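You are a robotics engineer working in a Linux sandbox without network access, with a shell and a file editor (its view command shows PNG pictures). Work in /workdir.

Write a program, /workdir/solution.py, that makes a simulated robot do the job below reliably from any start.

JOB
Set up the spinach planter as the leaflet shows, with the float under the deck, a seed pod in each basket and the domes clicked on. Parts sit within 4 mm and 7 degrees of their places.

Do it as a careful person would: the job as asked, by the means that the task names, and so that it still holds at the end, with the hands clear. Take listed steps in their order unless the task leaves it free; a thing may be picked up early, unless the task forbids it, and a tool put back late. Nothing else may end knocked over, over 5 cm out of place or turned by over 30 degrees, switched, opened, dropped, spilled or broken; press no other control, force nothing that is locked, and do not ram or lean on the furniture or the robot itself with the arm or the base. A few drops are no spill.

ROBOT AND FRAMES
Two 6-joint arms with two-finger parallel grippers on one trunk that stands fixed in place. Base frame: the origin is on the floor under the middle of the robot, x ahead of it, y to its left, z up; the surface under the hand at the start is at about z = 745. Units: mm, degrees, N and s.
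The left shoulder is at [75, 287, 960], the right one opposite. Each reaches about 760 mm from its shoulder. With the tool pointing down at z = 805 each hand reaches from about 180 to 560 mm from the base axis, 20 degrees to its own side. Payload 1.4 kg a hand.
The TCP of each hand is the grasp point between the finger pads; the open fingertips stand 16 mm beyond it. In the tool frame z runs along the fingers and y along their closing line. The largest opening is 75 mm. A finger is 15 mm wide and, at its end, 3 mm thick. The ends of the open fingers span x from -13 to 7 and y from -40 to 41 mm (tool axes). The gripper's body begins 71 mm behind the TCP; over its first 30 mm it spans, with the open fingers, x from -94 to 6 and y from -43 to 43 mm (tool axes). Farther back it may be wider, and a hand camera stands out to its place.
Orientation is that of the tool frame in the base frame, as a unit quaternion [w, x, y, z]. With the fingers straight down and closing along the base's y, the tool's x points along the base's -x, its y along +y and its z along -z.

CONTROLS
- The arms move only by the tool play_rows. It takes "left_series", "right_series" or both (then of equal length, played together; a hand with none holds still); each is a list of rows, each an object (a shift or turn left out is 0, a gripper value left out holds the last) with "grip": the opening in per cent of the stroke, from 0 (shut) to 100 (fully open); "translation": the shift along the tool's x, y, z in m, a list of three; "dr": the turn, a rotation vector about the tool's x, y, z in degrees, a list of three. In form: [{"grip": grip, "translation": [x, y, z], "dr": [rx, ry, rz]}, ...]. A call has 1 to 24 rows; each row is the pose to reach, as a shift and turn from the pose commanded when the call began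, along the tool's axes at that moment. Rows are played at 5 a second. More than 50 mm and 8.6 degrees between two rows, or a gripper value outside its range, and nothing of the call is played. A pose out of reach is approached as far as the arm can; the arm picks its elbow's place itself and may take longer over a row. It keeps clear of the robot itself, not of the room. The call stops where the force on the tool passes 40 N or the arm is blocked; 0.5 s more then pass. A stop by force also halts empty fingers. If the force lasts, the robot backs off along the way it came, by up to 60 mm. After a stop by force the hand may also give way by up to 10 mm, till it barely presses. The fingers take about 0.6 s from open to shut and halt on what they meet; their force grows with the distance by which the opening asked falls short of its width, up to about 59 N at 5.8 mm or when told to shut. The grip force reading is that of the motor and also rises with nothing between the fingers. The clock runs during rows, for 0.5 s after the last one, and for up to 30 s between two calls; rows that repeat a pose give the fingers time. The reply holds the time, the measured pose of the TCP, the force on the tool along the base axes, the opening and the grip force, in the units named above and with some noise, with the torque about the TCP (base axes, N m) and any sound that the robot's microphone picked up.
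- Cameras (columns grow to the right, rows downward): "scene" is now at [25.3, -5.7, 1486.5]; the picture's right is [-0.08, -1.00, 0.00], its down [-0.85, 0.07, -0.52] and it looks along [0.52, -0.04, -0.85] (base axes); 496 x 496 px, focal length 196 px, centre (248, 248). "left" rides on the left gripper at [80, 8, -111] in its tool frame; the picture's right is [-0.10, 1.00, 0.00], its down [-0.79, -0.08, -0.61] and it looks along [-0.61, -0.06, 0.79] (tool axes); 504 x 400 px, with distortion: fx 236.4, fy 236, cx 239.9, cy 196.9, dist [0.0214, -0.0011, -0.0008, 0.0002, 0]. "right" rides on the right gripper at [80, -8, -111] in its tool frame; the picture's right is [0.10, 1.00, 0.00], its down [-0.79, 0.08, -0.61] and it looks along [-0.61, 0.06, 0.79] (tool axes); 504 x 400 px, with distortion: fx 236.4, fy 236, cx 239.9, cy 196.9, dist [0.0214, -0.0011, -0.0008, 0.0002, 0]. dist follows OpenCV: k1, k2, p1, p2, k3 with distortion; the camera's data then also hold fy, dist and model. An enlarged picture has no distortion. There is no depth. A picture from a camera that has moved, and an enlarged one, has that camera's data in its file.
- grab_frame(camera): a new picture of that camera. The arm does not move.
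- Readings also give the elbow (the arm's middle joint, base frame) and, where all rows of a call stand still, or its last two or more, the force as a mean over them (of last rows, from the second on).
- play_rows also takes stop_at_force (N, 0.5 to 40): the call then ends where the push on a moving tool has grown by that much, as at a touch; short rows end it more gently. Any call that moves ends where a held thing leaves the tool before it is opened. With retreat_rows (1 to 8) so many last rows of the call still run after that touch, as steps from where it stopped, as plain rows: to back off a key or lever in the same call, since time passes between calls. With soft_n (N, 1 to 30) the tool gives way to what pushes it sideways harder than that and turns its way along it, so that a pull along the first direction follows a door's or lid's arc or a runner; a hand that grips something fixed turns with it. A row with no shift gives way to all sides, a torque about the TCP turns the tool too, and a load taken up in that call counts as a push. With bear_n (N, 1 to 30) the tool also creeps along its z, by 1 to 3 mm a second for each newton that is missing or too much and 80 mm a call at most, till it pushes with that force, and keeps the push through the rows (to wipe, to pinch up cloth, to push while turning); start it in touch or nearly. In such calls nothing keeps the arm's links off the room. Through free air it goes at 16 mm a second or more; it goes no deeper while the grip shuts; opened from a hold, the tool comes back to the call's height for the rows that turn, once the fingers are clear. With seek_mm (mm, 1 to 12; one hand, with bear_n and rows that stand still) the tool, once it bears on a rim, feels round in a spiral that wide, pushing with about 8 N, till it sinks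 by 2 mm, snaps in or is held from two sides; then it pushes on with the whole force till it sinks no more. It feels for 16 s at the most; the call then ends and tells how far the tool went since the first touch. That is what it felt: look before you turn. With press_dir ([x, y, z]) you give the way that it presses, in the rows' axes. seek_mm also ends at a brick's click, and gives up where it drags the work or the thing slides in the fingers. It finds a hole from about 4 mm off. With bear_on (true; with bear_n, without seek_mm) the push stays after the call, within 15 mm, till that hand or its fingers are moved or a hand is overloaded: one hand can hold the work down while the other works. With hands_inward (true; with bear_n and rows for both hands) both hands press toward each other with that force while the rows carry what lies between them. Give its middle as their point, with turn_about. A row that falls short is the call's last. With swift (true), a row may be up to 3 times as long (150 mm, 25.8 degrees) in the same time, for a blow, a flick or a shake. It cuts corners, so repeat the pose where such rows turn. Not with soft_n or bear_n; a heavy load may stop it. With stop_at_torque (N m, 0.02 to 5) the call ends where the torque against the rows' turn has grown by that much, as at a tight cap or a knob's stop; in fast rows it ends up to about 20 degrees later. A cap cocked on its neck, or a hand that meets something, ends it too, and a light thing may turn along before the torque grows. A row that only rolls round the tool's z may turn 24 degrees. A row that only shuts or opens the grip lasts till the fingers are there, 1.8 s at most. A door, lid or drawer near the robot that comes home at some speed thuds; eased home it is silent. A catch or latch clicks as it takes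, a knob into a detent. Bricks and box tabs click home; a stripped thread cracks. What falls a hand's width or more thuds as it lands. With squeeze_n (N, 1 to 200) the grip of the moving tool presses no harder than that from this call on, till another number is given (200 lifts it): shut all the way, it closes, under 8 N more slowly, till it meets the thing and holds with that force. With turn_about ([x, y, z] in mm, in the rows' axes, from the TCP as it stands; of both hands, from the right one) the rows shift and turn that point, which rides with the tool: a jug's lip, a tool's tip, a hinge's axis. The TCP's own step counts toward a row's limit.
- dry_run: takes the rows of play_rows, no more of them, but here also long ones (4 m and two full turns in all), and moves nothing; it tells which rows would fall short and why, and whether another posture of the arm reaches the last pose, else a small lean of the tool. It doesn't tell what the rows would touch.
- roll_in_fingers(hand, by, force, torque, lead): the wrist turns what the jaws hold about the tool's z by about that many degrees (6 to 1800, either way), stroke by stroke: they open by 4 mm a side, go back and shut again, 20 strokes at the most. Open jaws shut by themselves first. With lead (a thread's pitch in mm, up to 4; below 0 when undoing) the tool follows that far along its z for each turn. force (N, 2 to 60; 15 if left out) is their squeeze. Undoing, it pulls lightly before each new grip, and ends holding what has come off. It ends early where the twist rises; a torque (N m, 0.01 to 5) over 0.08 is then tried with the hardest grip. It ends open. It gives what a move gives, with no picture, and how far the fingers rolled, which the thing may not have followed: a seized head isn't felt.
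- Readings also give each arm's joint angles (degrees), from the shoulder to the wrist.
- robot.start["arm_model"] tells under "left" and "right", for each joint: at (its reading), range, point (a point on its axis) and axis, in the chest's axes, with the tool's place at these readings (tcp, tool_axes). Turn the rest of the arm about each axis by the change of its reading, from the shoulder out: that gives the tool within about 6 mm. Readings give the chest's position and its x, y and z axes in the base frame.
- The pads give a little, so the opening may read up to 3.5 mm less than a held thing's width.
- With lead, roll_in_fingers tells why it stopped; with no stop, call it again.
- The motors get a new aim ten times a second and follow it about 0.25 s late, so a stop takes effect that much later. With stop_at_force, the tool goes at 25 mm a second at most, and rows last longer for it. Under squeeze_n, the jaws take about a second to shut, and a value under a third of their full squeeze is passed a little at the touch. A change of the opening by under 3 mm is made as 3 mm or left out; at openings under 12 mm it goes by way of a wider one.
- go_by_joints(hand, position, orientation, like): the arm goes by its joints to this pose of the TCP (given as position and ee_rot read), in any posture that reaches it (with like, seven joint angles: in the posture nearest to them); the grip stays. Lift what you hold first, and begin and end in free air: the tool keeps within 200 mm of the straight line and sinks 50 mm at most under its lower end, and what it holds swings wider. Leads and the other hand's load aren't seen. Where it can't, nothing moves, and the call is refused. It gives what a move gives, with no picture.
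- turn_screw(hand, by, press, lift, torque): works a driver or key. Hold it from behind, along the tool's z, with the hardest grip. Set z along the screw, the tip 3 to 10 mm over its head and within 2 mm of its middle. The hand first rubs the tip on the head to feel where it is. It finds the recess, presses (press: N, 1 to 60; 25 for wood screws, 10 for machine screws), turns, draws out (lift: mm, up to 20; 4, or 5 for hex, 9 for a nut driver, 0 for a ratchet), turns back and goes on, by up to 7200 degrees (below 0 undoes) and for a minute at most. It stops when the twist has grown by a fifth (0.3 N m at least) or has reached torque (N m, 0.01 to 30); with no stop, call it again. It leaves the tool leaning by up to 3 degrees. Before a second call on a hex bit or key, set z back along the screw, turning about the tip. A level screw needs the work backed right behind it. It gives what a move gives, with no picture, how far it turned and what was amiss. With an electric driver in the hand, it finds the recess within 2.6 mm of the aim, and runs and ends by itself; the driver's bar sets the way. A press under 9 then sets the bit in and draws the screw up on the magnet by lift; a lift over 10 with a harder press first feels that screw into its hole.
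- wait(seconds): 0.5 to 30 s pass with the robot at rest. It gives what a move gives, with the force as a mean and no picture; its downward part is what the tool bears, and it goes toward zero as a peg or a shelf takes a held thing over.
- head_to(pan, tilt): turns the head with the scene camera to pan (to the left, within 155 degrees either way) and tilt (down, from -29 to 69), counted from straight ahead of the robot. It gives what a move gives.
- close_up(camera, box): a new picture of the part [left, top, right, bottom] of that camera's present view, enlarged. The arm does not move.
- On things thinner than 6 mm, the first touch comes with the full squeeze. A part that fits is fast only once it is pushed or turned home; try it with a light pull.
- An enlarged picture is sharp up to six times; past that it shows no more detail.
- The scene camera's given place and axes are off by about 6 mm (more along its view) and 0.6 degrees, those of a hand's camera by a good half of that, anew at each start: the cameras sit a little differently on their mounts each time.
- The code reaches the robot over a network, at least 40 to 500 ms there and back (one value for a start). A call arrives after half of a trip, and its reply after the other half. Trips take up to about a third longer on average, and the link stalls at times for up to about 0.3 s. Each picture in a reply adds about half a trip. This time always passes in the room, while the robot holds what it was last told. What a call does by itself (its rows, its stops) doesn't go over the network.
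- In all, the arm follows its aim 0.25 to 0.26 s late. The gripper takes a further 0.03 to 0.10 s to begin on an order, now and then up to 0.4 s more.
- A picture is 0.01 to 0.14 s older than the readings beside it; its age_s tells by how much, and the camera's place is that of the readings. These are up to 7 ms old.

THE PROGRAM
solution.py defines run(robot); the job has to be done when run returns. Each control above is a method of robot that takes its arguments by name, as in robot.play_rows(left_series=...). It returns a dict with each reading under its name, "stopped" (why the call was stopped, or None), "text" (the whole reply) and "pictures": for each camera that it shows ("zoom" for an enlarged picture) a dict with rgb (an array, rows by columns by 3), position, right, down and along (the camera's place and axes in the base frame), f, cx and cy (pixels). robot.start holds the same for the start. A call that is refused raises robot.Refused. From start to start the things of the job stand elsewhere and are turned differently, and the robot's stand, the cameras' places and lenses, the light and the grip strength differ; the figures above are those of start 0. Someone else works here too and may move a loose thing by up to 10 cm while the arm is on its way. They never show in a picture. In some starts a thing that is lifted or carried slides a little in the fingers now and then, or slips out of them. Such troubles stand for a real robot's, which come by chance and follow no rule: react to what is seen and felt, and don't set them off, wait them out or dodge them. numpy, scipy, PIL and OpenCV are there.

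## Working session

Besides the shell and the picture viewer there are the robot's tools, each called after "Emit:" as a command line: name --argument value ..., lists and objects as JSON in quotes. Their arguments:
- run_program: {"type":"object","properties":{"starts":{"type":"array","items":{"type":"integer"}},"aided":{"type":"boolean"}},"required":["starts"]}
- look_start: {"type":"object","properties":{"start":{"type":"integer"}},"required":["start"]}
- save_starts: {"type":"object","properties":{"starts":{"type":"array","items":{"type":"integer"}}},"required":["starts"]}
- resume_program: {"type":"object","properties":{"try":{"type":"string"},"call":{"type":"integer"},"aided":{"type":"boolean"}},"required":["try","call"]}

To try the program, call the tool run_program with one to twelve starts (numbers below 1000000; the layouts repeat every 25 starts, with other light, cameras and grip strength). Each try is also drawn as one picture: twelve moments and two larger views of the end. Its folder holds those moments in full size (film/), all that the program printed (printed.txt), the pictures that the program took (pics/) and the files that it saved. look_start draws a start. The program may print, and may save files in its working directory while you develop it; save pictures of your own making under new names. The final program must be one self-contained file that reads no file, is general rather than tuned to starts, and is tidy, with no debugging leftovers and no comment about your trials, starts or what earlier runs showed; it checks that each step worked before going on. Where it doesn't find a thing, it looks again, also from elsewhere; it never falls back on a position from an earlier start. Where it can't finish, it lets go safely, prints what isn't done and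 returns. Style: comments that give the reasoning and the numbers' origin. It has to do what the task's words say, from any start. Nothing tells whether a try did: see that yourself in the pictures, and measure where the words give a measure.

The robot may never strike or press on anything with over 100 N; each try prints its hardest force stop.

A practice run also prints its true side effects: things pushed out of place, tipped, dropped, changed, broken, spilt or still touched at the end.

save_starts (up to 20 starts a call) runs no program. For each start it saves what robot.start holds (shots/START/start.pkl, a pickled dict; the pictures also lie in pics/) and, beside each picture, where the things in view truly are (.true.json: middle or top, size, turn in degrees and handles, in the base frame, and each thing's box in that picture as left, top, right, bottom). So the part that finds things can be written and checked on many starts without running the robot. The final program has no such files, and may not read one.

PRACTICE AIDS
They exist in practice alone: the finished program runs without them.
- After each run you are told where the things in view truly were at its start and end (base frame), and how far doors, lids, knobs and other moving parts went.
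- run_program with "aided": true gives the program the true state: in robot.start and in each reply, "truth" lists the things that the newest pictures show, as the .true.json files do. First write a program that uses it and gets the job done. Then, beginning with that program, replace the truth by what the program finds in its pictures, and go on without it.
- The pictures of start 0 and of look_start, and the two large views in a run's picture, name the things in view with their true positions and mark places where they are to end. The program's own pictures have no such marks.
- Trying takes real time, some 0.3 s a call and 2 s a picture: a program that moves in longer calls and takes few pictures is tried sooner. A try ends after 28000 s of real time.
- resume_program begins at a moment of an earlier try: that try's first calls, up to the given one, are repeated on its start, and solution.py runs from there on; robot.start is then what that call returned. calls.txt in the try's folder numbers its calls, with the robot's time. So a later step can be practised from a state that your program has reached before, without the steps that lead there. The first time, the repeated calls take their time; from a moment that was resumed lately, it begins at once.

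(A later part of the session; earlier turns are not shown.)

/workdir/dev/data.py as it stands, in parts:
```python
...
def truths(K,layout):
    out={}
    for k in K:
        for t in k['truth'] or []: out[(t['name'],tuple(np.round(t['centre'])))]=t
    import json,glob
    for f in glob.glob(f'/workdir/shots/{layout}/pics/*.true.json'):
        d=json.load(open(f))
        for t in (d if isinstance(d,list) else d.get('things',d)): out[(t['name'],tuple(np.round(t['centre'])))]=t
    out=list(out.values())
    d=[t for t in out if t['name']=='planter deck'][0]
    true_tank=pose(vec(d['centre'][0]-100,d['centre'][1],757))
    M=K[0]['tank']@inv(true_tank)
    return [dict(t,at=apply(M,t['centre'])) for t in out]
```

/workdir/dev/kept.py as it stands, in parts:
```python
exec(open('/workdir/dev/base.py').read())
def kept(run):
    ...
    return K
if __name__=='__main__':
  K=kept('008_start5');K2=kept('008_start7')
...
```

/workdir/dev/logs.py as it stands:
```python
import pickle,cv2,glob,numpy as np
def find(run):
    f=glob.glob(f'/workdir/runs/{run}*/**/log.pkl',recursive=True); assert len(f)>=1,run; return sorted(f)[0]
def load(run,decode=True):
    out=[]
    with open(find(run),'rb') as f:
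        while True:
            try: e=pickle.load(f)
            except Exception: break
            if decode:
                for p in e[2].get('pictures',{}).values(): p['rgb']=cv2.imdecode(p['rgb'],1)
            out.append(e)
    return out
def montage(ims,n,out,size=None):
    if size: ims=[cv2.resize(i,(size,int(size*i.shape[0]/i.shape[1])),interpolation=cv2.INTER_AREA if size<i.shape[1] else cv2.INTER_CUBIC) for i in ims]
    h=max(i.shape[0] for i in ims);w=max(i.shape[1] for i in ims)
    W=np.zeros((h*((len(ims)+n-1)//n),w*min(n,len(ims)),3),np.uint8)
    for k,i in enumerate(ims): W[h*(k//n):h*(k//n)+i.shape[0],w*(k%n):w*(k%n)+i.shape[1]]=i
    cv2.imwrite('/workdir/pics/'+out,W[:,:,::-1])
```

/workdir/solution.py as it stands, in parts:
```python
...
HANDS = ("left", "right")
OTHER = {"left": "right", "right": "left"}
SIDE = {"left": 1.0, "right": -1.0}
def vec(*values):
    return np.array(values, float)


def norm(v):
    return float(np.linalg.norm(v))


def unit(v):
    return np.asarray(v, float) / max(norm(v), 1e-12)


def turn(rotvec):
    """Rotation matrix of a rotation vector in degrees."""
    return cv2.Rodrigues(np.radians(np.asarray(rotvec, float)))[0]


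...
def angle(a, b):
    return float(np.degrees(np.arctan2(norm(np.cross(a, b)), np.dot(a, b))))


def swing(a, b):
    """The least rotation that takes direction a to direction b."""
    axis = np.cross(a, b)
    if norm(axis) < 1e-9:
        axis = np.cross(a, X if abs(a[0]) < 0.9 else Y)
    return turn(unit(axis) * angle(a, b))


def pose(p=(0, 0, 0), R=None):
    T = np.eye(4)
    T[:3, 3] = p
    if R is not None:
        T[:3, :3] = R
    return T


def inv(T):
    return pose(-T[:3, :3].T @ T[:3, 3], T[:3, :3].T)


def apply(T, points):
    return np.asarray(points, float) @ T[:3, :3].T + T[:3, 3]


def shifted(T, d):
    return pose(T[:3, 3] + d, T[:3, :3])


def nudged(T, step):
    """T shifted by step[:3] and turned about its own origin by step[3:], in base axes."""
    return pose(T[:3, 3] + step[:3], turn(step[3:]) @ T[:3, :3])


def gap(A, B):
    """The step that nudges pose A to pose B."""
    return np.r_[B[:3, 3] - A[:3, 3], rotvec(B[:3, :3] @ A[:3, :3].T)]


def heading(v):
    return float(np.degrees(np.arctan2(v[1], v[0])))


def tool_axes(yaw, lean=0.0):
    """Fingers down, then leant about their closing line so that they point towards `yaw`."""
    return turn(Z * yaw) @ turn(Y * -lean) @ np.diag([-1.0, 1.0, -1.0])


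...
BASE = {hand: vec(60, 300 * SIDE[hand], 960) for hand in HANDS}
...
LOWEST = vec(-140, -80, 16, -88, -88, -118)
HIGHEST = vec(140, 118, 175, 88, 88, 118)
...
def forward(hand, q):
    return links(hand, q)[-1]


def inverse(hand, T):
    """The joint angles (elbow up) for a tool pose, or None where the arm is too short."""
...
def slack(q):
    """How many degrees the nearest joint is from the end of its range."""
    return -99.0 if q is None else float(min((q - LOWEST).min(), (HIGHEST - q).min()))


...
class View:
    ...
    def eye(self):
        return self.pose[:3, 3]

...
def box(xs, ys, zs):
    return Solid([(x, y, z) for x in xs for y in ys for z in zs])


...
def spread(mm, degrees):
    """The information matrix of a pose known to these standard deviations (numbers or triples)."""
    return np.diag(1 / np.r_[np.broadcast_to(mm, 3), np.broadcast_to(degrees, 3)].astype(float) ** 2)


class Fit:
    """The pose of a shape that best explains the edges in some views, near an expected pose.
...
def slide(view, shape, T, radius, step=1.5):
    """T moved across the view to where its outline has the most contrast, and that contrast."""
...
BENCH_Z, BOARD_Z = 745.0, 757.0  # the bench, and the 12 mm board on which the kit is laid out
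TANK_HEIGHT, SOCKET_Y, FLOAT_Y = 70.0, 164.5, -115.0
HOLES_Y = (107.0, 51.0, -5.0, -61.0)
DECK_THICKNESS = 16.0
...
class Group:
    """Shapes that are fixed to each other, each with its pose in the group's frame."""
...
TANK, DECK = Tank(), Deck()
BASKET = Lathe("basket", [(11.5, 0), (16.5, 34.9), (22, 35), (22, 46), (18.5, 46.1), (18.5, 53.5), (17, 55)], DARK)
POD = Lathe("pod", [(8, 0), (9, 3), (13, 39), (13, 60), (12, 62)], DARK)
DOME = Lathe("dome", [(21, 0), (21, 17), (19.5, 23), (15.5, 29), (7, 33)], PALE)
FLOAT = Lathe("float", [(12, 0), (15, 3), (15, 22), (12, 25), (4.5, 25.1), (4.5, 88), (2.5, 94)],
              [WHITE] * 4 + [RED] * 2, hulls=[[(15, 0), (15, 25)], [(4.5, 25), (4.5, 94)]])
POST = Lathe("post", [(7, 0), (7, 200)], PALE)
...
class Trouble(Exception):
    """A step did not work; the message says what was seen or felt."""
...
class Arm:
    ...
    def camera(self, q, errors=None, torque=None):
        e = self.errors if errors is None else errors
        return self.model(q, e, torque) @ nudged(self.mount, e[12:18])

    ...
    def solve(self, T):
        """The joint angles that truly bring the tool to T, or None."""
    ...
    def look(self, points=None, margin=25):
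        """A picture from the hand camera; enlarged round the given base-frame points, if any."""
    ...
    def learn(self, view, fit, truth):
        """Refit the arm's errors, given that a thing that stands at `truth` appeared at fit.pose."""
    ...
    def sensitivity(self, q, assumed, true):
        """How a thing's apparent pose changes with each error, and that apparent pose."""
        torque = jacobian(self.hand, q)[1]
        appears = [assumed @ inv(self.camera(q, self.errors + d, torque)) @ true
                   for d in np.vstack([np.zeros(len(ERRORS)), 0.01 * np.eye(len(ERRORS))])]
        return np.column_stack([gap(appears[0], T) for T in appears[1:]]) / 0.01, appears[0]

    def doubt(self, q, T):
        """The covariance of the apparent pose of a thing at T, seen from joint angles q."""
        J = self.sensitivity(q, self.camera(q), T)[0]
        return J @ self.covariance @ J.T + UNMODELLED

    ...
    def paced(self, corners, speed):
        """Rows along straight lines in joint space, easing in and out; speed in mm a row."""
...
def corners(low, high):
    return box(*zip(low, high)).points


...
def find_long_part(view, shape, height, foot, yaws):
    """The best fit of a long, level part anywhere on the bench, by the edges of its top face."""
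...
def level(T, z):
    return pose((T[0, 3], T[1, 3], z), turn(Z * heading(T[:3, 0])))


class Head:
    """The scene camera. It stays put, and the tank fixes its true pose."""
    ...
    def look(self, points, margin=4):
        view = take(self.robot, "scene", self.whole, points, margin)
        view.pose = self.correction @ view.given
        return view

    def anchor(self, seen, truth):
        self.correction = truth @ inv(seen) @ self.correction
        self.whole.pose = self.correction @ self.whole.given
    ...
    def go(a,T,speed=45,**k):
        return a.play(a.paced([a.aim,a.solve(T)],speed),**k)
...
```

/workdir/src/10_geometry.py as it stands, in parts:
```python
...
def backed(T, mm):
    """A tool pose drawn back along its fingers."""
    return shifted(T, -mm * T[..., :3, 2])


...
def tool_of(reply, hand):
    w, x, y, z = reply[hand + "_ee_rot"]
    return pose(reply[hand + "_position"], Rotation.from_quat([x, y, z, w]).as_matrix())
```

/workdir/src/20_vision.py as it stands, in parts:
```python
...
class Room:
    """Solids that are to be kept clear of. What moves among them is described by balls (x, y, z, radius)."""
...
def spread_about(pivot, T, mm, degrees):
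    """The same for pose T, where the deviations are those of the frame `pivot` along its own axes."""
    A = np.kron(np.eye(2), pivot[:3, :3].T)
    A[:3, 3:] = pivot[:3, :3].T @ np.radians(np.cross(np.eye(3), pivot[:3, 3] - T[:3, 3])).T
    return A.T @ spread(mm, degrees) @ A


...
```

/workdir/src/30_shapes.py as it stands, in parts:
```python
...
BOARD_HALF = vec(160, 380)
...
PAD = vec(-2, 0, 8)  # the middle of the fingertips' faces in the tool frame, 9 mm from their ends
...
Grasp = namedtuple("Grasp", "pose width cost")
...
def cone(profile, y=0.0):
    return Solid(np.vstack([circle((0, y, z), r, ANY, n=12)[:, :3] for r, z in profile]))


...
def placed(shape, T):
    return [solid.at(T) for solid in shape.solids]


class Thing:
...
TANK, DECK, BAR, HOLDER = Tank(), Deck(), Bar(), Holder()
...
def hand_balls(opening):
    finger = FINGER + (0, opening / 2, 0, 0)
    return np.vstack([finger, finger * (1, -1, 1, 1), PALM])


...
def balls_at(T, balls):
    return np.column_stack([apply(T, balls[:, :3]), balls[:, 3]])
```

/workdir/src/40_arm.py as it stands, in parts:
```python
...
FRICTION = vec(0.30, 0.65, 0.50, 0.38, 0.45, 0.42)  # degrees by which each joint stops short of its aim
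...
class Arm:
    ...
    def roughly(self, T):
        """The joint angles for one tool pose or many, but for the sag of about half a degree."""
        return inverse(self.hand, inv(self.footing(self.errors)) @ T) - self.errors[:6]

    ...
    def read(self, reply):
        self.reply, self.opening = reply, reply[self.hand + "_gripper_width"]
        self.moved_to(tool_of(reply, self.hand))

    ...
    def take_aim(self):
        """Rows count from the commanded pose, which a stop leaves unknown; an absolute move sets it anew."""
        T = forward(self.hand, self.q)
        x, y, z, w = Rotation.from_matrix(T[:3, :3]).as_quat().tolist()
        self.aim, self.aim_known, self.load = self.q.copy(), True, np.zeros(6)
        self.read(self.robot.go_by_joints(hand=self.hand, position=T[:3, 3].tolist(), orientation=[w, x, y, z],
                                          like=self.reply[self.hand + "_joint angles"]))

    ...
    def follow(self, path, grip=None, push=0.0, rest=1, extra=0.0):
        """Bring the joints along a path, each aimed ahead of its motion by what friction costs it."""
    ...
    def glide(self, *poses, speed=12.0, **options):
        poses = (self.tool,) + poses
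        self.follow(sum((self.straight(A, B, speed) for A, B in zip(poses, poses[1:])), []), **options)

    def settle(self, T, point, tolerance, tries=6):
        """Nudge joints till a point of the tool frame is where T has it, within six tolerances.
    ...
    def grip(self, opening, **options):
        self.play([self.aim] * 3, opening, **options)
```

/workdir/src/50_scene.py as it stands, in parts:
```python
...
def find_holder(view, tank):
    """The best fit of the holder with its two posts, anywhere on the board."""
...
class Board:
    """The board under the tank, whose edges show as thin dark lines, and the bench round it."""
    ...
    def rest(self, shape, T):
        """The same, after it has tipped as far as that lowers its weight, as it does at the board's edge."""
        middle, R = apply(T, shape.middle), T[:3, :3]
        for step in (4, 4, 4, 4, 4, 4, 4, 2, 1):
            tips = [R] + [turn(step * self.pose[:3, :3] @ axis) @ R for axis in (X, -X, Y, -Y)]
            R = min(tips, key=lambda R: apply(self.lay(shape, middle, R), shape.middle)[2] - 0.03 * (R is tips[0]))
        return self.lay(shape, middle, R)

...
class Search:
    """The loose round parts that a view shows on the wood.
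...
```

```bash
cd /workdir && cat > src/60_plan.py <<'E'


# ---------------------------------------------------------------------------
# Choosing grasps and routes
# ---------------------------------------------------------------------------
STANDOFF = 70.0  # from this far back the hand camera sees a part past the fingers
PARK = {hand: vec(85 * SIDE[hand], -12, 100, 80, 0, 0) for hand in HANDS}  # out of the scene camera's sight
TRUNK = [box((-150, 90), (-90, 90), (0, 1600))] + [cone([(75, 0), (75, 990)]).at(pose(BASE[h] * (1, 1, 0))) for h in HANDS]

# A place in the planter: its pose in the tank's frame, the height above it at which the part
# begins to go in, by how much it may then be off sideways, and from how high it may be let go.
Seat = namedtuple("Seat", "shape pose entry play drops")
Stance = namedtuple("Stance", "cost tool opening")
NOWHERE = Stance(np.inf, None, None)


def strain(q):
    """A cost for postures near the end of a joint's range or with a nearly straight elbow."""
    free = slack(q)
    return np.where(free < 2, np.inf, np.maximum(10 - free, 0) / 5 + np.maximum(40 - np.nan_to_num(q[..., 2]), 0) / 20)


@lru_cache
def grasps_of(shape):
    """The grasps at which only the pads touch the part, on the way in as well."""
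    room = Room(shape.solids)
    return [g for g in shape.grasps if all(room.gaps(balls_at(backed(g.pose, back), hand_balls(g.width + more))).min() > 0.5
                                           for back, more in ((0, 3), (15, 10), (35, 10)))]


class Stances:
    """Where an arm can have its tool to hold a part at pose T: by grasp, and by the part's symmetries.

    Reach is worked out for all at once and gives a lower bound of the cost; room only when asked.
    `ways` lists (height above T, play of each open finger, cost), the best first.
    """

    def __init__(self, arm, shape, T, grasps, room, rise, ways, rolls=(0,)):
        self.arm, self.grasps, self.room, self.ways, self.known = arm, grasps, room, ways, {}
        turns = list(product(shape.spins, rolls))
        poses = np.array([pose(shape.middle, turn(Z * spin) @ turn(Y * roll)) @ pose(-shape.middle) for spin, roll in turns])
        self.tools = tools = T @ poses @ np.array([g.pose for g in grasps])[:, None]
        q = arm.roughly(np.array([tools, backed(tools, STANDOFF), shifted(tools, rise * Z)]))
        lean, tilt = np.arccos(np.clip(-tools[..., 2, 2], -1, 1)), abs(tools[..., 2, 1])
        way = np.nan_to_num(abs(q[1] - arm.q).max(-1))
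        self.bounds = strain(q).max(0) + 1.5 * lean + 3 * tilt + way / 150 + [abs(roll) / 4 for _, roll in turns]

    def best(self, i):
        if i not in self.known:
            best = NOWHERE
            for k in np.argsort(self.bounds[i]):
                if self.bounds[i, k] >= best.cost:
                    break
                for height, play, cost in self.ways:
                    tool, opening = shifted(self.tools[i, k], height * Z), min(round(self.grasps[i].width + 2 * play), 75)
                    cost += self.bounds[i, k]
                    if cost < best.cost:
                        best = min(best, Stance(cost + self.crowding(tool, opening, self.grasps[i].width), tool, opening),
                                   key=lambda stance: stance.cost)
            self.known[i] = best
        return self.known[i]

    def crowding(self, tool, opening, width):
        """A cost for what comes near the hand, open or shut, and near its way there."""
        balls = [self.arm.balls(self.arm.roughly(tool), opening, False), balls_at(tool, hand_balls(round(width)))]
        gaps = self.room.gaps(np.vstack(balls))
        if gaps.min() < 1.5:
            return np.inf
        way = self.room.gaps(np.vstack([balls_at(backed(tool, back), hand_balls(opening)) for back in (15, 35, STANDOFF)]))
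        gaps = np.minimum(gaps, way - 1)
        return np.inf if gaps.min() < 1.5 else float((np.maximum(9 - gaps, 0) ** 2).sum() / 20)


def picking(arm, thing, grasps, room):
    rise = 50 if thing.shape is POST else 20
    return Stances(arm, thing.shape, thing.pose, grasps, room, rise, ((0, 10, 0), (0, 7, 0.7), (0, 4.5, 2)), thing.shape.rolls)


def placing(arm, seat, T, grasps, room):
    ways = [(drop, play, drop / 5 + cost) for drop in seat.drops for play, cost in ((8, 0), (4, 1))]
    return Stances(arm, seat.shape, T, grasps, room, seat.entry + 15, ways)


def best_grasp(pick, place, limit=np.inf):
    """The cheapest grasp that suits both ends, as (cost, index), if there is one under the limit."""
    own = np.array([g.cost for g in pick.grasps])
    bounds, best = own + pick.bounds.min(1) + place.bounds.min(1), (limit, None)
    for i in np.argsort(bounds):
        if bounds[i] >= best[0]:
            break
        cost = own[i] + place.best(i).cost
        if cost + pick.bounds[i].min() < best[0] and cost + pick.best(i).cost < best[0]:
            best = (cost + pick.best(i).cost, i)
    return best


def route(arm, goal, opening, room, margin):
    """Corners in joint space from where the arm is to `goal`, `margin` mm clear of the room if it can.

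    Straight is tried first, then ways with either end raised and drawn in, then random detours.
    """
    def gap_at(q):
        return room.gaps(arm.balls(q, opening)).min()

    def raised(q):
        T = forward(arm.hand, q)
        inward = unit((BASE[arm.hand] - T[:3, 3]) * (1, 1, 0))
        moves = ((30, 0), (70, 15), (120, 40), (180, 90), (20, 90), (80, 170), (220, 170))
        found = inverse(arm.hand, np.array([shifted(T, up * Z + back * inward) for up, back in moves]))
        return [q] + [np.clip(f, LOWEST + 3, HIGHEST - 3) for f in found if not np.isnan(f).any()]

    def clear(corners, margin):
        path = arm.paced(corners, 15)
        need = np.minimum(ends[0] + 2 * np.arange(len(path)), ends[1] + 2 * np.arange(len(path))[::-1]) - 2
        order = np.argsort(np.arange(len(path)) % 5, kind="stable")  # coarse first, to fail early
        return all(gap_at(path[i]) >= min(need[i], margin) for i in order)

    start, random = arm.angles, np.random.default_rng(0)
    ends = gap_at(start), gap_at(goal)
    ways = [[start, a, b, goal] for a in raised(start) for b in raised(goal)]
    ways.sort(key=lambda way: abs(np.diff(way, axis=0)).sum(0) @ vec(3, 3, 2, 1, 1, 0.3))
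    for _ in range(150):
        way = ways[random.integers(len(ways))]
        via = (way[1] + way[2]) / 2 + random.normal((0, -10, 5, 0, 0, 0), (10, 12, 15, 20, 20, 20))
        ways.append([start, way[1], np.clip(via, LOWEST + 5, HIGHEST - 5), way[2], goal][:5] if len(way) == 4 else way)
    for share, way in product((1, 0.5), ways):
        if clear(way, share * margin):
            return way
    raise Trouble(f"no clear route for the {arm.hand} arm")
E
cat > src/70_job.py <<'E'


# ---------------------------------------------------------------------------
# The job
# ---------------------------------------------------------------------------
FLOOR_Z, LEDGE_Z = 4.0, 58.0


class Job:
    def __init__(self, robot):
        self.robot = robot
        self.arms = {hand: Arm(robot, hand) for hand in HANDS}
        self.loose = []   # the parts that wait on the bench
        self.fitted = []  # the parts in the planter, with poses in the tank's frame

    # -- the room -----------------------------------------------------------
    def assembly(self, tank=None):
        tank = self.tank if tank is None else tank
        return placed(TANK, tank) + [solid.at(tank) for thing in self.fitted for solid in thing.solids]

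    def solids(self, without=None):
        things = [thing for thing in self.loose + [self.holder] if thing is not without]
        return self.assembly() + [solid for thing in things for solid in thing.solids]

    def room(self, without=None, more=()):
        return Room(self.board.solids + TRUNK + self.clutter + self.solids(without) + list(more))

    def travel(self, arm, goal, opening=None, margin=22, park_other=True):
        """Take an arm to these joint angles by a clear route, the other arm out of the way."""
        other = self.arms[OTHER[arm.hand]]
        if park_other:
            self.park(other)
        if not arm.aim_known:
            arm.take_aim()
        room = self.room(more=other.solids())
        way = route(arm, goal, max(opening or 0, arm.opening), room, margin)
        arm.follow(arm.paced(way, 30 if arm.held else 40), opening)

    def park(self, arm):
        if abs(arm.q - PARK[arm.hand]).max() > 3:
            self.travel(arm, PARK[arm.hand], margin=35, park_other=False)

    # -- getting to know the scene ------------------------------------------
    def prepare(self):
        for arm in self.arms.values():
            arm.follow(arm.paced([arm.q, PARK[arm.hand]], 40))
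        self.head = head = Head(self.robot)
        view = head.look(corners((250, -380, BOARD_Z), (650, 330, 830)))
        fit = find_long_part(view, TANK, TANK_HEIGHT, BOARD_Z, range(-12, 13, 3))
        view = head.look(apply(fit.pose, corners((-50, -185, 0), (240, 185, 70))))
        fit = Fit([view], TANK, fit.pose, spread((20, 20, 8), (0.6, 0.6, 4)))
        self.tank = level(fit.pose, BOARD_Z)
        head.anchor(fit.pose, self.tank)
        view.pose = head.correction @ view.given
        view.blockers = placed(TANK, self.tank)
        for shape, height, foot in ((DECK, DECK_THICKNESS, BOARD_Z + 10), (BAR, 38, BOARD_Z)):
            fit = find_long_part(view, shape, height, foot, range(-9, 10, 3))
            fit = Fit([view], shape, level(fit.pose, foot), spread((20, 20, 0.5), (0.1, 0.1, 4)))
            self.loose.append(Thing(shape, fit.pose))
            note(shape.name, fit.support, fit.count, fit.pose[:3, 3])  # dev
        dev_frame(self)  # dev
        views = self.wide_views()
        self.board = Board(views, self.tank)
        fit = find_holder(views[2], self.tank)
        self.holder = Thing(HOLDER, level(fit.pose, BOARD_Z))
        self.loose += [Thing(POST, self.holder.pose @ T) for T in HOLDER.holes]
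        note("holder", fit.support, fit.count, fit.pose[:3, 3], "tank", self.tank[:3, 3])  # dev
        self.clutter = []
        self.survey(views, first=True)
        for arm in self.arms.values():
            self.calibrate(arm)

    def wide_views(self):
        return [self.head.look(corners((180, low, BENCH_Z), (720, low + 560, 800))) for low in (180, -280, -740)]

    def survey(self, views=None, first=False):
        """List the small parts on the bench anew, with the scene camera."""
        for arm in self.arms.values():
            self.park(arm)
        self.loose = [thing for thing in self.loose if thing.shape in (DECK, BAR, POST)]
        known, found, clutter = self.solids(), [], []
        for view in views or self.wide_views():
            view.blockers = known
            search = Search(view, self.board, known + self.clutter)
            clutter += search.clutter() if first else []
            found += search.all()
        self.clutter += clutter
        for shape, T, quality in sorted(found, key=lambda f: -f[2]):
            thing = Thing(shape, T)
            if quality > 0.63 and all(norm(thing.middle - other.middle) > 22 for other in self.loose):
                self.loose.append(thing)
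                note("survey", round(quality, 2), off_truth(shape, T))  # dev

    def calibrate(self, arm):
        """Look at the tank from the postures that tell most about the arm's errors, and fit those."""
        deck = next(thing for thing in self.loose if thing.shape is DECK)
        both = Group([(TANK, np.eye(4)), (DECK, inv(self.tank) @ deck.pose)])
        middle, room, postures = apply(self.tank, (40, 0, 50)), self.room(), []
        for roll, side, lean, distance in product((-100, -50, 0, 50, 100), (-30, 0, 30), (-40, -20, 0, 20), (260, 340)):
            R = turn(Z * heading(middle - BASE[arm.hand])) @ turn(vec(side, lean, 0)) @ tool_axes(roll)
            q = inverse(arm.hand, pose(middle - R @ (arm.mount[:3, 3] + distance * unit(vec(-0.25, 0, 1))), R))
            if slack(q) > 3 and room.gaps(arm.balls(q, 75)).min() > 45:
                postures.append((q, arm.sensitivity(q, arm.camera(q), self.tank)[0] / vec(0.6, 0.6, 0.6, 0.15, 0.15, 0.15)[:, None]))
        while len(arm.sightings) < 7 and postures:
            gains = [np.linalg.slogdet(np.eye(6) + J @ arm.covariance @ J.T)[1] - 0.004 * abs(q - arm.q).max() for q, J in postures]
            self.travel(arm, postures.pop(int(np.argmax(gains)))[0], margin=45)
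            view, starts = arm.look(), [self.tank]
            if len(arm.sightings) < 3:
                rolled = [pose(view.eye, turn(view.pose[:3, 2] * roll)) @ shifted(self.tank, -view.eye) for roll in range(-8, 9, 2)]
                starts = [T for T, _ in sorted((slide(view, both, T, 40, 2) for T in rolled), key=lambda s: -s[1])[:3]]
            prior = np.linalg.inv(4 * arm.doubt(view.angles, self.tank))
            fit = max((Fit([view], both, self.tank, prior, T, (8, 6, 4, 2.5, 2, 2)) for T in starts), key=lambda f: f.count)
            note("calib", arm.hand, fit.count, round(fit.support, 2), gap(self.tank, fit.pose))  # dev
            if fit.support > 0.7:
                arm.learn(view, fit, self.tank)
        note(arm.errors)  # dev

    # -- looking with a hand ------------------------------------------------
    def find_again(self, arm, thing):
        """The part as the hand camera shows it now."""
        shape = thing.shape
        if shape in (DECK, BAR, POST):
            view = arm.look()
            view.blockers = self.solids(without=thing)
            prior = spread((8, 8, 1.5), (0.3, 0.3, 2)) if shape is not POST else spread((1.5, 1.5, 1), (2, 2, 1))
            fit = Fit([view], shape, thing.pose, prior, reaches=(8, 6, 4, 2.5, 2))
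            keep("again", view, shape, fit.pose, arm)  # dev
            note("again", shape.name, round(fit.support, 2), fit.count, gap(thing.pose, fit.pose), off_truth(shape, fit.pose))  # dev
            if fit.support < 0.5:
                raise Trouble(f"the {shape.name} is not where it was seen")
            return Thing(shape, fit.pose)
        view = arm.look(thing.middle + corners((-60, -60, 0), (60, 60, 1)), 0)
        view.blockers = self.assembly() + [s for t in self.loose + [self.holder] if t.shape in (DECK, BAR, POST, HOLDER) for s in t.solids]
        found = Search(view, self.board, view.blockers + self.clutter).all()
        found = [(Thing(s, T), quality) for s, T, quality in found if s is shape]
        found = [f for f in found if norm(f[0].middle - thing.middle) < 25]
        keep("again", view, shape, found[0][0].pose if found else thing.pose, arm)  # dev
        if not found:
            raise Trouble(f"the {shape.name} is not where it was seen")
        note("again", round(found[0][1], 2), found[0][0].middle - thing.middle, off_truth(shape, found[0][0].pose))  # dev
        return found[0][0]

    def see_held(self, arm, view, slip=1.0):
        """Refit the held part's pose in the fingers, which fix it sideways but let it slide and swing."""
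        expected = arm.tool @ arm.held.pose
        prior = spread_about(arm.tool @ pose(PAD), expected, (2 * slip, 0.7, 2 * slip), (1, 4 * slip, 1))
        view.blockers = []
        fit = Fit([view], arm.held.shape, expected, prior, reaches=(10, 6, 4, 2.5, 2))
        keep("held", view, arm.held.shape, fit.pose, arm)  # dev
        note("held", round(fit.support, 2), fit.count, gap(arm.held.pose, inv(arm.tool) @ fit.pose), off_truth(arm.held.shape, fit.pose))  # dev
        if fit.support > 0.5:
            arm.held = Thing(arm.held.shape, inv(arm.tool) @ fit.pose)

    def see_tank(self, arm, view):
        """Refit the tank's pose as this arm sees it from its present posture."""
        view.blockers = self.assembly()[len(TANK.solids):] + (placed(arm.held.shape, arm.tool @ arm.held.pose) if arm.held else [])
        prior = np.linalg.inv(2 * arm.doubt(view.angles, self.tank) + np.diag(vec(2, 2, 0, 0, 0, 0.5) ** 2))
        fit = Fit([view], TANK, self.tank, prior, reaches=(8, 6, 4, 2.5, 2))
        keep("tank", view, TANK, fit.pose, arm)  # dev
        note("tank", round(fit.support, 2), fit.count, gap(self.tank, fit.pose), off_truth(TANK, fit.pose))  # dev
        return fit.pose if fit.support > 0.5 else self.tank

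    # -- handling -----------------------------------------------------------
    def plan(self, seat, things, arms):
        """The best (arm, thing, grasp, stance) for bringing one of these things to a seat."""
        grasps, best, limit = grasps_of(seat.shape), None, np.inf
        for arm in arms:
            place = placing(arm, seat, self.tank @ seat.pose, grasps, self.room())
            for thing in things:
                pick = picking(arm, thing, grasps, self.room(without=thing))
                limit, i = best_grasp(pick, place, limit)
                if i is not None:
                    best = arm, thing, grasps[i], pick.best(i)
        if best is None:
            raise Trouble(f"no way to bring a {seat.shape.name} to its place")
        note("plan", best[0].hand, round(limit, 1), best[1].middle, "q", best[0].roughly(best[3].tool).round(), best[3].opening)  # dev
        return best

    def pick(self, seat):
        arm, thing, grasp, stance = self.plan(seat, [t for t in self.loose if t.shape is seat.shape], self.arms.values())
        for _ in range(3):
            self.travel(arm, arm.solve(backed(stance.tool, STANDOFF)), stance.opening)
            seen = self.find_again(arm, thing)
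            self.loose[self.loose.index(thing)] = seen
            arm, thing, grasp, stance = self.plan(seat, [seen], [arm])
            step = gap(arm.tool, backed(stance.tool, STANDOFF))
            if norm(step[:3]) < 25 and norm(step[3:]) < 25:
                break
        else:
            self.travel(arm, arm.solve(backed(stance.tool, STANDOFF)), stance.opening)
        arm.glide(backed(stance.tool, STANDOFF - 15), stance.tool, grip=stance.opening)
        arm.settle(stance.tool, PAD, vec(2, 2, 1.5, 2, 2, 2 if seat.shape not in (DECK, BAR) else 1), 3)
        tool = arm.tool
        arm.grip(0, squeeze_n=seat.shape.squeeze)
        note("grip", gap(stance.tool, tool), "width", arm.opening, arm.reply[arm.hand + "_gripper_force"], "moved", gap(tool, arm.tool))  # dev
        if not -5 < arm.opening - grasp.width < 4:
            raise Trouble(f"the fingers closed to {arm.opening:.0f} mm on the {seat.shape.name}")
        held = nudged(inv(grasp.pose), np.r_[(inv(tool) @ stance.tool @ pose(PAD))[:3, 3] - PAD, 0, 0, 0] * (1, 0, 1, 0, 0, 0))
        arm.held = Thing(seat.shape, held)
        self.loose.remove(thing)
        arm.glide(shifted(stance.tool, (50 if seat.shape is POST else 20) * Z), speed=8)
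        note("lift", arm.aim - arm.load - arm.angles, arm.reply[arm.hand + "_force"])  # dev
        self.see_held(arm, arm.look(apply(arm.tool, arm.held.points)))
        return arm

    def stance_for(self, arm, seat, T):
        grasp = Grasp(inv(arm.held.pose), arm.opening + 1, 0)
        stance = placing(arm, seat, T, [grasp], self.room()).best(0)
        if stance.tool is None:
            raise Trouble(f"the {seat.shape.name} cannot be put in as it is held")
        return stance

    def place(self, arm, seat):
        shape = seat.shape
        stance = self.stance_for(arm, seat, self.tank @ seat.pose)
        drop = (stance.tool @ arm.held.pose)[2, 3] - (self.tank @ seat.pose)[2, 3]
        self.travel(arm, arm.solve(shifted(stance.tool, (seat.entry + 15 - drop) * Z)))
        view = arm.look()
        self.see_held(arm, view)
        tank = self.see_tank(arm, view)
        stance = self.stance_for(arm, seat, tank @ seat.pose)
        drop = (stance.tool @ arm.held.pose)[2, 3] - (tank @ seat.pose)[2, 3]
        seated, tip = shifted(stance.tool, -drop * Z), arm.held.pose[:3, 3]
        tolerance = vec(seat.play / 2, seat.play / 2, 2, 1, 1, 0.3 if shape in (DECK, BAR) else 5)
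        note("place", "q", arm.q.round(), "drop", round(drop, 1), "open", stance.opening)  # dev
        stages = {FLOAT: (seat.entry + 4, 16), DECK: (seat.entry + 4, TANK_HEIGHT - LEDGE_Z + 3)}.get(shape, (seat.entry + 4,))
        for height in stages:
            arm.glide(shifted(seated, height * Z), speed=8)
            arm.settle(shifted(seated, height * Z), tip, tolerance)
            note("at", height, gap(shifted(seated, height * Z) @ pose(tip), arm.tool @ pose(tip)))  # dev
        if shape in (DECK, POST, BAR):  # dev
            v = arm.look(); self.see_held(arm, v); self.see_tank(arm, v)  # dev
        arm.glide(stance.tool, speed=6)
        note("in", gap(stance.tool @ pose(tip), arm.tool @ pose(tip)), arm.reply[arm.hand + "_force"])  # dev
        if shape in (DOME, POST, BAR):
            q = arm.solve(shifted(seated, -3 * Z))
            for force in (5, 10, 15, 20, 25, 30) if shape is DOME else (4, 8):
                arm.follow([q], push=force, rest=1)
                note("push", force, gap(seated @ pose(tip), arm.tool @ pose(tip)), arm.reply[arm.hand + "_force"], dev_sound(arm.reply))  # dev
                if "click" in arm.reply["text"]:
                    break
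            arm.follow([arm.angles], rest=1)
        self.see_held(arm, arm.look())  # dev
        at = arm.tool
        arm.held = None
        arm.follow([arm.angles] * 3, stance.opening)
        arm.glide(backed(at, STANDOFF))
        view = arm.look()
        tank = self.see_tank(arm, view)
        view.blockers = self.assembly(tank)[len(TANK.solids):] if shape in (DECK, POST, BAR) else []
        fit = Fit([view], shape, tank @ seat.pose, spread(3, 3), reaches=(8, 6, 4, 2.5, 2))
        keep("placed", view, shape, fit.pose, arm)  # dev
        note("placed", round(fit.support, 2), fit.count, gap(tank @ seat.pose, fit.pose), "TRUE", in_tank(shape, fit.pose))  # dev
        self.fitted.append(Thing(shape, inv(tank) @ fit.pose if shape is DECK else seat.pose))
        self.tank = level(tank, BOARD_Z)

    def seats(self):
        yield Seat(FLOAT, pose((0, FLOAT_Y, FLOOR_Z)), TANK_HEIGHT - FLOOR_Z, 2.5, (2, 4, 7))
        yield Seat(DECK, pose((0, 0, LEDGE_Z)), FLOOR_Z + FLOAT.height - LEDGE_Z, 1.4, (4, 6, 8, 10))
        deck = level(self.fitted[-1].pose, self.fitted[-1].pose[2, 3])
        baskets = [deck @ pose((0, y, DECK_THICKNESS - 37.5)) for y in HOLES_Y]
        for T in baskets[::-1]:
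            yield Seat(BASKET, T, 37.5, 4, (3, 5, 7, 9))
        for T in baskets[::-1]:
            yield Seat(POD, T @ pose(2 * Z), 53, 4, (4, 7, 10, 13, 17, 22))
        for T in baskets:
            yield Seat(DOME, T @ pose(46 * Z), 9, 2, (0,))
        for y in (SOCKET_Y, -SOCKET_Y):
            yield Seat(POST, pose((0, y, 20)), 50, 1.5, (0,))
        yield Seat(BAR, pose((0, 0, 205)), 20, 1.5, (0,))


def run(robot):
    job = Job(robot)
    job.prepare()
    for seat in job.seats():
        note("=====", seat.shape.name)  # dev
        job.place(job.pick(seat), seat)
    for arm in job.arms.values():
        job.park(arm)
    job.head.look(apply(job.tank, corners((-50, -185, 0), (50, 185, 260))))
    print("done")
E
cat > dev/harness.py <<'E'

# ---- development only: log every call for replay ----
import pickle as _pk, traceback as _tb
np.set_printoptions(precision=1, suppress=True, linewidth=220)
_NAMES = {'net basket': 'basket', 'spinach seed pod': 'pod', 'grow dome': 'dome', 'water float': 'float', 'lamp post': 'post',
          'planter deck': 'deck', 'grow light bar': 'light bar', 'planter tank': 'tank'}
_D = {}
def _pack(r):
    r = dict(r)
    r['pictures'] = {c: dict(p, rgb=cv2.imencode('.png', p['rgb'], [cv2.IMWRITE_PNG_COMPRESSION, 1])[1]) for c, p in r.get('pictures', {}).items()}
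    return r
class _Logged:
    def __init__(s, robot):
        s._r = robot; s.start = robot.start; s.Refused = robot.Refused
        s._f = open('log.pkl', 'wb'); _pk.dump(('start', {}, _pack(robot.start)), s._f); s.n = 0; s.truth = robot.start.get('truth')
    def __getattr__(s, name):
        f = getattr(s._r, name)
        def call(**k):
            s.n += 1
            try: r = f(**k)
            except s.Refused as e:
                _pk.dump((name, k, {'refused': str(e)}), s._f); s._f.flush(); raise
            if 'job' in _D: r['_aims'] = {h: (a.aim.copy(), a.load.copy()) for h, a in _D['job'].arms.items()}
            _pk.dump((name, k, _pack(r)), s._f); s._f.flush()
            s.truth = r.get('truth', s.truth)
            if dev_sound(r) or r.get('stopped'): note('HEARD', dev_sound(r), r.get('stopped'))
            return r
        return call
def dev_sound(r):
    return ' '.join(l for l in r.get('text', '').split('\n') if any(w in l.lower() for w in ('sound', 'click', 'thud', 'heard')))
def note(*a):
    _D['out'].write('[%d] %s\n' % (_D['R'].n, ' '.join(str(x) for x in a))); _D['out'].flush()
def keep(tag, view, shape, T, arm=None):
    job = _D.get('job')
    _pk.dump(dict(n=_D['R'].n, tag=tag, pose=view.pose, shape=shape.name, T=T, tool=arm and arm.tool, opening=arm and arm.opening, M=_D.get('M'),
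                  blockers=[(s.points, s.planes) for s in view.blockers], tank=job and job.tank, board=job and hasattr(job, 'board') and job.board.pose,
                  held=arm and arm.held and arm.held.pose, fitted=job and [(t.shape.name, t.pose) for t in job.fitted]), _D['keep']); _D['keep'].flush()
def _truths(name):
    return [t for t in _D['R'].truth or [] if _NAMES.get(t['name'], t['name']) == name or name in t['name']]
def dev_frame(job):
    _D['job'] = job
    d = _truths('deck')
    if d: _D['true_tank'] = pose(vec(d[0]['centre'][0] - 100, d[0]['centre'][1], 757)); _D['M'] = job.tank @ inv(_D['true_tank'])
def _nearest(shape, T):
    c = apply(T, (0, 0, {TANK: 35, DECK: 8, BAR: 19}.get(shape) or shape.height / 2))
    ts = _truths(shape.name)
    if not ts or 'M' not in _D: return None, c
    return min(ts, key=lambda t: norm(apply(_D['M'], t['centre']) - c)), c
def off_truth(shape, T):
    t, c = _nearest(shape, T)
    head = '%s@%s tilt %.0f' % (shape.name, c.round(), angle(T[:3, 2], Z))
    return head if t is None else head + ' ERR %s true tilt %s' % (c - apply(_D['M'], t['centre']), t.get('tilt'))
def in_tank(shape, T):
    t, c = _nearest(shape, T)
    k = _truths('tank')
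    return None if t is None else (vec(*t['centre']) - (vec(*k[0]['centre']) * (1, 1, 0) + 757 * Z if k else _D['true_tank'][:3, 3]), t.get('tilt'), t.get('turn'), k and k[0]['centre'])
_run = run
def run(robot):
    import builtins
    _D.update(out=open('out.txt', 'w'), keep=open('keep.pkl', 'wb'), R=_Logged(robot)); lines = []
    def _print(*a):
        lines.append(' '.join(str(x) for x in a)); note('PRINT', lines[-1])
    globals()['print'] = _print
    try: _run(_D['R'])
    except Exception: _print(_tb.format_exc()[-500:])
    builtins.print('\n'.join(lines)[-600:])
E
cat > build.sh <<'E'
#!/bin/bash
# build.sh exp.py  -> dev build with an experiment's run(); build.sh dev -> full program with log; build.sh final
cd /workdir
case $1 in
 final) cat src/*.py | grep -v '# dev$' > solution.py;;
 dev) cat src/*.py dev/harness.py > solution.py;;
 *) cat src/*.py "$@" dev/harness.py > solution.py;;
esac
python3 -m py_compile solution.py && wc -l solution.py; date
E
./build.sh dev; cat shots/0/pics/000_scene.true.json | head -c 1500
```

```text
1690 solution.py
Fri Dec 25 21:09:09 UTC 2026
{"time_s": 0.0, "things": [{"name": "water float", "centre": [438.0, -433.0, 792.0], "size": [30.0, 30.0, 94.0], "yaw": 54.0, "tilt": 0, "foot_top_z": [745.0, 839.0], "box": [336, 238, 349, 253]}, {"name": "planter deck", "centre": [466.0, -30.0, 775.0], "size": [282.0, 57.0, 16.0], "yaw": -90.0, "tilt": 0, "foot_top_z": [767.0, 783.0], "box": [224, 239, 275, 255]}, {"name": "net basket", "centre": [419.0, 388.0, 772.0], "size": [44.0, 44.0, 55.0], "yaw": 54.0, "tilt": 0, "foot_top_z": [745.0, 800.0], "box": [137, 257, 151, 270]}, {"name": "spinach seed pod", "centre": [572.0, 224.0, 788.0], "size": [26.0, 26.0, 62.0], "yaw": -98.0, "tilt": 0, "foot_top_z": [757.0, 819.0]}, {"name": "net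 basket", "centre": [373.0, 297.0, 784.0], "size": [44.0, 44.0, 55.0], "yaw": 168.0, "tilt": 0, "foot_top_z": [757.0, 812.0], "box": [157, 264, 171, 277]}, {"name": "spinach seed pod", "centre": [608.0, 366.0, 776.0], "size": [26.0, 26.0, 62.0], "yaw": -117.0, "tilt": 0, "foot_top_z": [745.0, 808.0]}, {"name": "net basket", "centre": [343.0, 195.0, 784.0], "size": [44.0, 44.0, 55.0], "yaw": -90.0, "tilt": 0, "foot_top_z": [757.0, 812.0], "box": [184, 270, 196, 282]}, {"name": "spinach seed pod", "centre": [339.0, 361.0, 776.0], "size": [26.0, 26.0, 62.0], "yaw": -12.0, "tilt": 0, "foot_top_z": [745.0, 808.0], "box": [141, 276, 153, 287]}, {"name": "net basket", "centre": [437.0, 196.0, 784.0], "size": [44.0, 44.0, 55.0], "yaw": 77.0, "tilt": 0, "foot_top_z": [757.0, 812.0]}, {"name": "spinach 
```

```bash
cd /workdir && wc -l src/*.py | tail -8; ls shots; cat > dev/mock.py <<'E'
exec(open('/workdir/dev/base.py').read())
import json,time
np.set_printoptions(precision=1,suppress=True,linewidth=200)
VERB=False
def note(*a):
    if VERB or a[0] in('plan',): LOG.append(' '.join(str(x) for x in a))
def keep(*a): pass
def off_truth(*a): return ''
def in_tank(*a): return ''
def dev_sound(r): return ''
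SH={'net basket':BASKET,'spinach seed pod':POD,'grow dome':DOME,'water float':FLOAT,'lamp post':POST,'planter deck':DECK,'grow light bar':BAR}
class Mock:
    class Refused(Exception): pass
    def __init__(s,layout):
        s.start=pickle.load(open(f'/workdir/shots/{layout}/start.pkl','rb')); s.T={h:tool_of(s.start,h) for h in HANDS}; s.w={h:75 for h in HANDS}; s.width=0; s.calls=0; s.rows=0
    def reply(s):
        r={'stopped':None,'text':'click'}; s.calls+=1
        for h in HANDS:
            x,y,z,w=Rotation.from_matrix(s.T[h][:3,:3]).as_quat()
            r.update({h+'_position':s.T[h][:3,3],h+'_ee_rot':[w,x,y,z],h+'_gripper_width':s.w[h],h+'_gripper_force':0,h+'_force':[0,0,0],h+'_joint angles':[0]*7})
        return r
    def play_rows(s,**k):
        for h in HANDS:
            if h+'_series' in k:
                a=s.job.arms[h]; s.rows+=len(k[h+'_series']); row=k[h+'_series'][-1]
                s.T[h]=forward(h,np.clip(a.q,a.aim-a.load-FRICTION,a.aim-a.load+FRICTION))
                if 'grip' in row: s.w[h]=row['grip']*.75 or s.width
        return s.reply()
def layout_things(layout):
    out={}
    for f in glob.glob(f'/workdir/shots/{layout}/pics/*.true.json'):
        for t in json.load(open(f))['things']: out[(t['name'],tuple(t['centre']))]=t
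    return list(out.values())
def make(layout,seed=0):
    rng=np.random.default_rng(seed); R=Mock(layout); job=Job(R); R.job=job; ts=layout_things(layout)
    d=[t for t in ts if t['name']=='planter deck'][0]; job.tank=pose((d['centre'][0]-100,d['centre'][1],757))
    job.board=Board.__new__(Board); job.board.pose=job.tank@pose((90,0,0))
    job.board.solids=[box((0,2000),(-2000,2000),(0,BENCH_Z)),box(*zip(-BOARD_HALF,BOARD_HALF),(-20,0)).at(job.board.pose)]
    job.clutter=[box((265,480),(-150,150),(-12,340)).at(job.tank)]
    job.holder=Thing(HOLDER,job.tank@pose((200,-285,0))); job.loose=[Thing(POST,job.holder.pose@T) for T in HOLDER.holes]
    for t in ts:
        sh=SH.get(t['name'])
        if sh in (DECK,BAR): job.loose.append(Thing(sh,pose((t['centre'][0],t['centre'][1],t['foot_top_z'][0]))))
        elif sh not in (None,POST):
            Rm=turn(Z*rng.uniform(0,360))@turn(Y*t['tilt']); T=pose(vec(*t['centre'])-Rm@(sh.height/2*Z),Rm)
            job.loose.append(Thing(sh,job.board.lay(sh,apply(T,sh.middle),Rm) if t['tilt']<10 or t['tilt']>30 else job.board.rest(sh,pose(T[:3,3]))))
    for h,a in job.arms.items(): a.follow([PARK[h]]); a.look=lambda *a,**k:type('V',(),{})()
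    job.find_again=lambda arm,t:t; job.see_held=lambda *a,**k:None; job.see_tank=lambda *a,**k:job.tank
    return R,job
if __name__=='__main__':
  class Fit:
    def __init__(s,v,sh,T,*a,**k): s.pose=T; s.support=1; s.count=1
  for layout in map(int,sys.argv[1:]):
    R,job=make(layout); print('layout',layout,job.tank[:3,3])
    for seat in job.seats():
        LOG=[]; t0=time.time(); R.width={BASKET:43,POD:25,DOME:44,FLOAT:8,POST:13,DECK:56,BAR:47}[seat.shape]
        if not any(t.shape is seat.shape for t in job.loose): job.fitted.append(Thing(seat.shape,seat.pose)); continue
        try: job.place(job.pick(seat),seat); print('  ',seat.shape.name,LOG[-1],round(time.time()-t0,1))
        except Trouble as e:
            print('  ',seat.shape.name,'TROUBLE',e,[(t.middle,round(angle(t.pose[:3,2],Z))) for t in job.loose if t.shape is seat.shape],LOG[-1:]); job.fitted.append(Thing(seat.shape,seat.pose))
            for a in job.arms.values(): a.held=None
    print(R.calls,R.rows)
E
python3 dev/mock.py 0 10
```

```text
  148 src/10_geometry.py
  282 src/20_vision.py
  262 src/30_shapes.py
  259 src/40_arm.py
  262 src/50_scene.py
  129 src/60_plan.py
  282 src/70_job.py
 1624 total
0
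1
10
11
12
2
3
4
5
6
7
8
9
layout 0 [366. -30. 757.]
   float TROUBLE no way to bring a float to its place [(array([ 438., -433.,  767.]), 0)] []
   deck TROUBLE no way to bring a deck to its place [(array([466., -30., 775.]), 0)] []
   basket TROUBLE no way to bring a basket to its place [(array([419., 388., 781.]), 0), (array([373., 297., 793.]), 0), (array([343., 195., 793.]), 0), (array([437., 196., 793.]), 0)] []
   basket TROUBLE no way to bring a basket to its place [(array([419., 388., 781.]), 0), (array([373., 297., 793.]), 0), (array([343., 195., 793.]), 0), (array([437., 196., 793.]), 0)] []
   basket TROUBLE no way to bring a basket to its place [(array([419., 388., 781.]), 0), (array([373., 297., 793.]), 0), (array([343., 195., 793.]), 0), (array([437., 196., 793.]), 0)] []
   basket TROUBLE no way to bring a basket to its place [(array([419., 388., 781.]), 0), (array([373., 297., 793.]), 0), (array([343., 195., 793.]), 0), (array([437., 196., 793.]), 0)] []
   pod TROUBLE no way to bring a pod to its place [(array([572., 224., 792.]), 0), (array([608., 366., 780.]), 0), (array([339., 361., 780.]), 0), (array([279., 240., 780.]), 0)] []
   pod TROUBLE no way to bring a pod to its place [(array([572., 224., 792.]), 0), (array([608., 366., 780.]), 0), (array([339., 361., 780.]), 0), (array([279., 240., 780.]), 0)] []
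   pod TROUBLE no way to bring a pod to its place [(array([572., 224., 792.]), 0), (array([608., 366., 780.]), 0), (array([339., 361., 780.]), 0), (array([279., 240., 780.]), 0)] []
   pod TROUBLE no way to bring a pod to its place [(array([572., 224., 792.]), 0), (array([608., 366., 780.]), 0), (array([339., 361., 780.]), 0), (array([279., 240., 780.]), 0)] []
   dome TROUBLE no way to bring a dome to its place [(array([ 432., -291.,  773.]), 0), (array([ 325., -444.,  761.]), 0), (array([ 326., -339.,  773.]), 0)] []
   dome TROUBLE no way to bring a dome to its place [(array([ 432., -291.,  773.]), 0), (array([ 325., -444.,  761.]), 0), (array([ 326., -339.,  773.]), 0)] []
   dome TROUBLE no way to bring a dome to its place [(array([ 432., -291.,  773.]), 0), (array([ 325., -444.,  761.]), 0), (array([ 326., -339.,  773.]), 0)] []
   dome TROUBLE no way to bring a dome to its place [(array([ 432., -291.,  773.]), 0), (array([ 325., -444.,  761.]), 0), (array([ 326., -339.,  773.]), 0)] []
   post TROUBLE no way to bring a post to its place [(array([ 566., -352.,  857.]), 0), (array([ 566., -278.,  857.]), 0)] []
   post TROUBLE no way to bring a post to its place [(array([ 566., -352.,  857.]), 0), (array([ 566., -278.,  857.]), 0)] []
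   light bar TROUBLE no way to bring a light bar to its place [(array([580.,  -3., 786.]), 0)] []
2 24
layout 10 [366.  20. 757.]
   float TROUBLE no way to bring a float to its place [(array([ 499., -298.,  779.]), 0)] []
   deck TROUBLE no way to bring a deck to its place [(array([466.,  20., 775.]), 0)] []
   basket TROUBLE no way to bring a basket to its place [(array([422., 281., 793.]), 0), (array([542., 431., 781.]), 0), (array([418., 364., 793.]), 0), (array([316., 335., 793.]), 0)] []
   basket TROUBLE no way to bring a basket to its place [(array([422., 281., 793.]), 0), (array([542., 431., 781.]), 0), (array([418., 364., 793.]), 0), (array([316., 335., 793.]), 0)] []
   basket TROUBLE no way to bring a basket to its place [(array([422., 281., 793.]), 0), (array([542., 431., 781.]), 0), (array([418., 364., 793.]), 0), (array([316., 335., 793.]), 0)] []
   basket TROUBLE no way to bring a basket to its place [(array([422., 281., 793.]), 0), (array([542., 431., 781.]), 0), (array([418., 364., 793.]), 0), (array([316., 335., 793.]), 0)] []
   pod TROUBLE no way to bring a pod to its place [(array([614., 370., 792.]), 0), (array([578., 291., 792.]), 0), (array([636., 308., 780.]), 0), (array([487., 392., 792.]), 0)] []
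   pod TROUBLE no way to bring a pod to its place [(array([614., 370., 792.]), 0), (array([578., 291., 792.]), 0), (array([636., 308., 780.]), 0), (array([487., 392., 792.]), 0)] []
   pod TROUBLE no way to bring a pod to its place [(array([614., 370., 792.]), 0), (array([578., 291., 792.]), 0), (array([636., 308., 780.]), 0), (array([487., 392., 792.]), 0)] []
   pod TROUBLE no way to bring a pod to its place [(array([614., 370., 792.]), 0), (array([578., 291., 792.]), 0), (array([636., 308., 780.]), 0), (array([487., 392., 792.]), 0)] []
   dome TROUBLE no way to bring a dome to its place [(array([ 517., -385.,  761.]), 0), (array([ 385., -387.,  761.]), 0), (array([ 410., -260.,  773.]), 0)] []
   dome TROUBLE no way to bring a dome to its place [(array([ 517., -385.,  761.]), 0), (array([ 385., -387.,  761.]), 0), (array([ 410., -260.,  773.]), 0)] []
   dome TROUBLE no way to bring a dome to its place [(array([ 517., -385.,  761.]), 0), (array([ 385., -387.,  761.]), 0), (array([ 410., -260.,  773.]), 0)] []
   dome TROUBLE no way to bring a dome to its place [(array([ 517., -385.,  761.]), 0), (array([ 385., -387.,  761.]), 0), (array([ 410., -260.,  773.]), 0)] []
   post TROUBLE no way to bring a post to its place [(array([ 566., -302.,  857.]), 0), (array([ 566., -228.,  857.]), 0)] []
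   post TROUBLE no way to bring a post to its place [(array([ 566., -302.,  857.]), 0), (array([ 566., -228.,  857.]), 0)] []
   light bar TROUBLE no way to bring a light bar to its place [(array([561.,  20., 786.]), 0)] []
2 24
```

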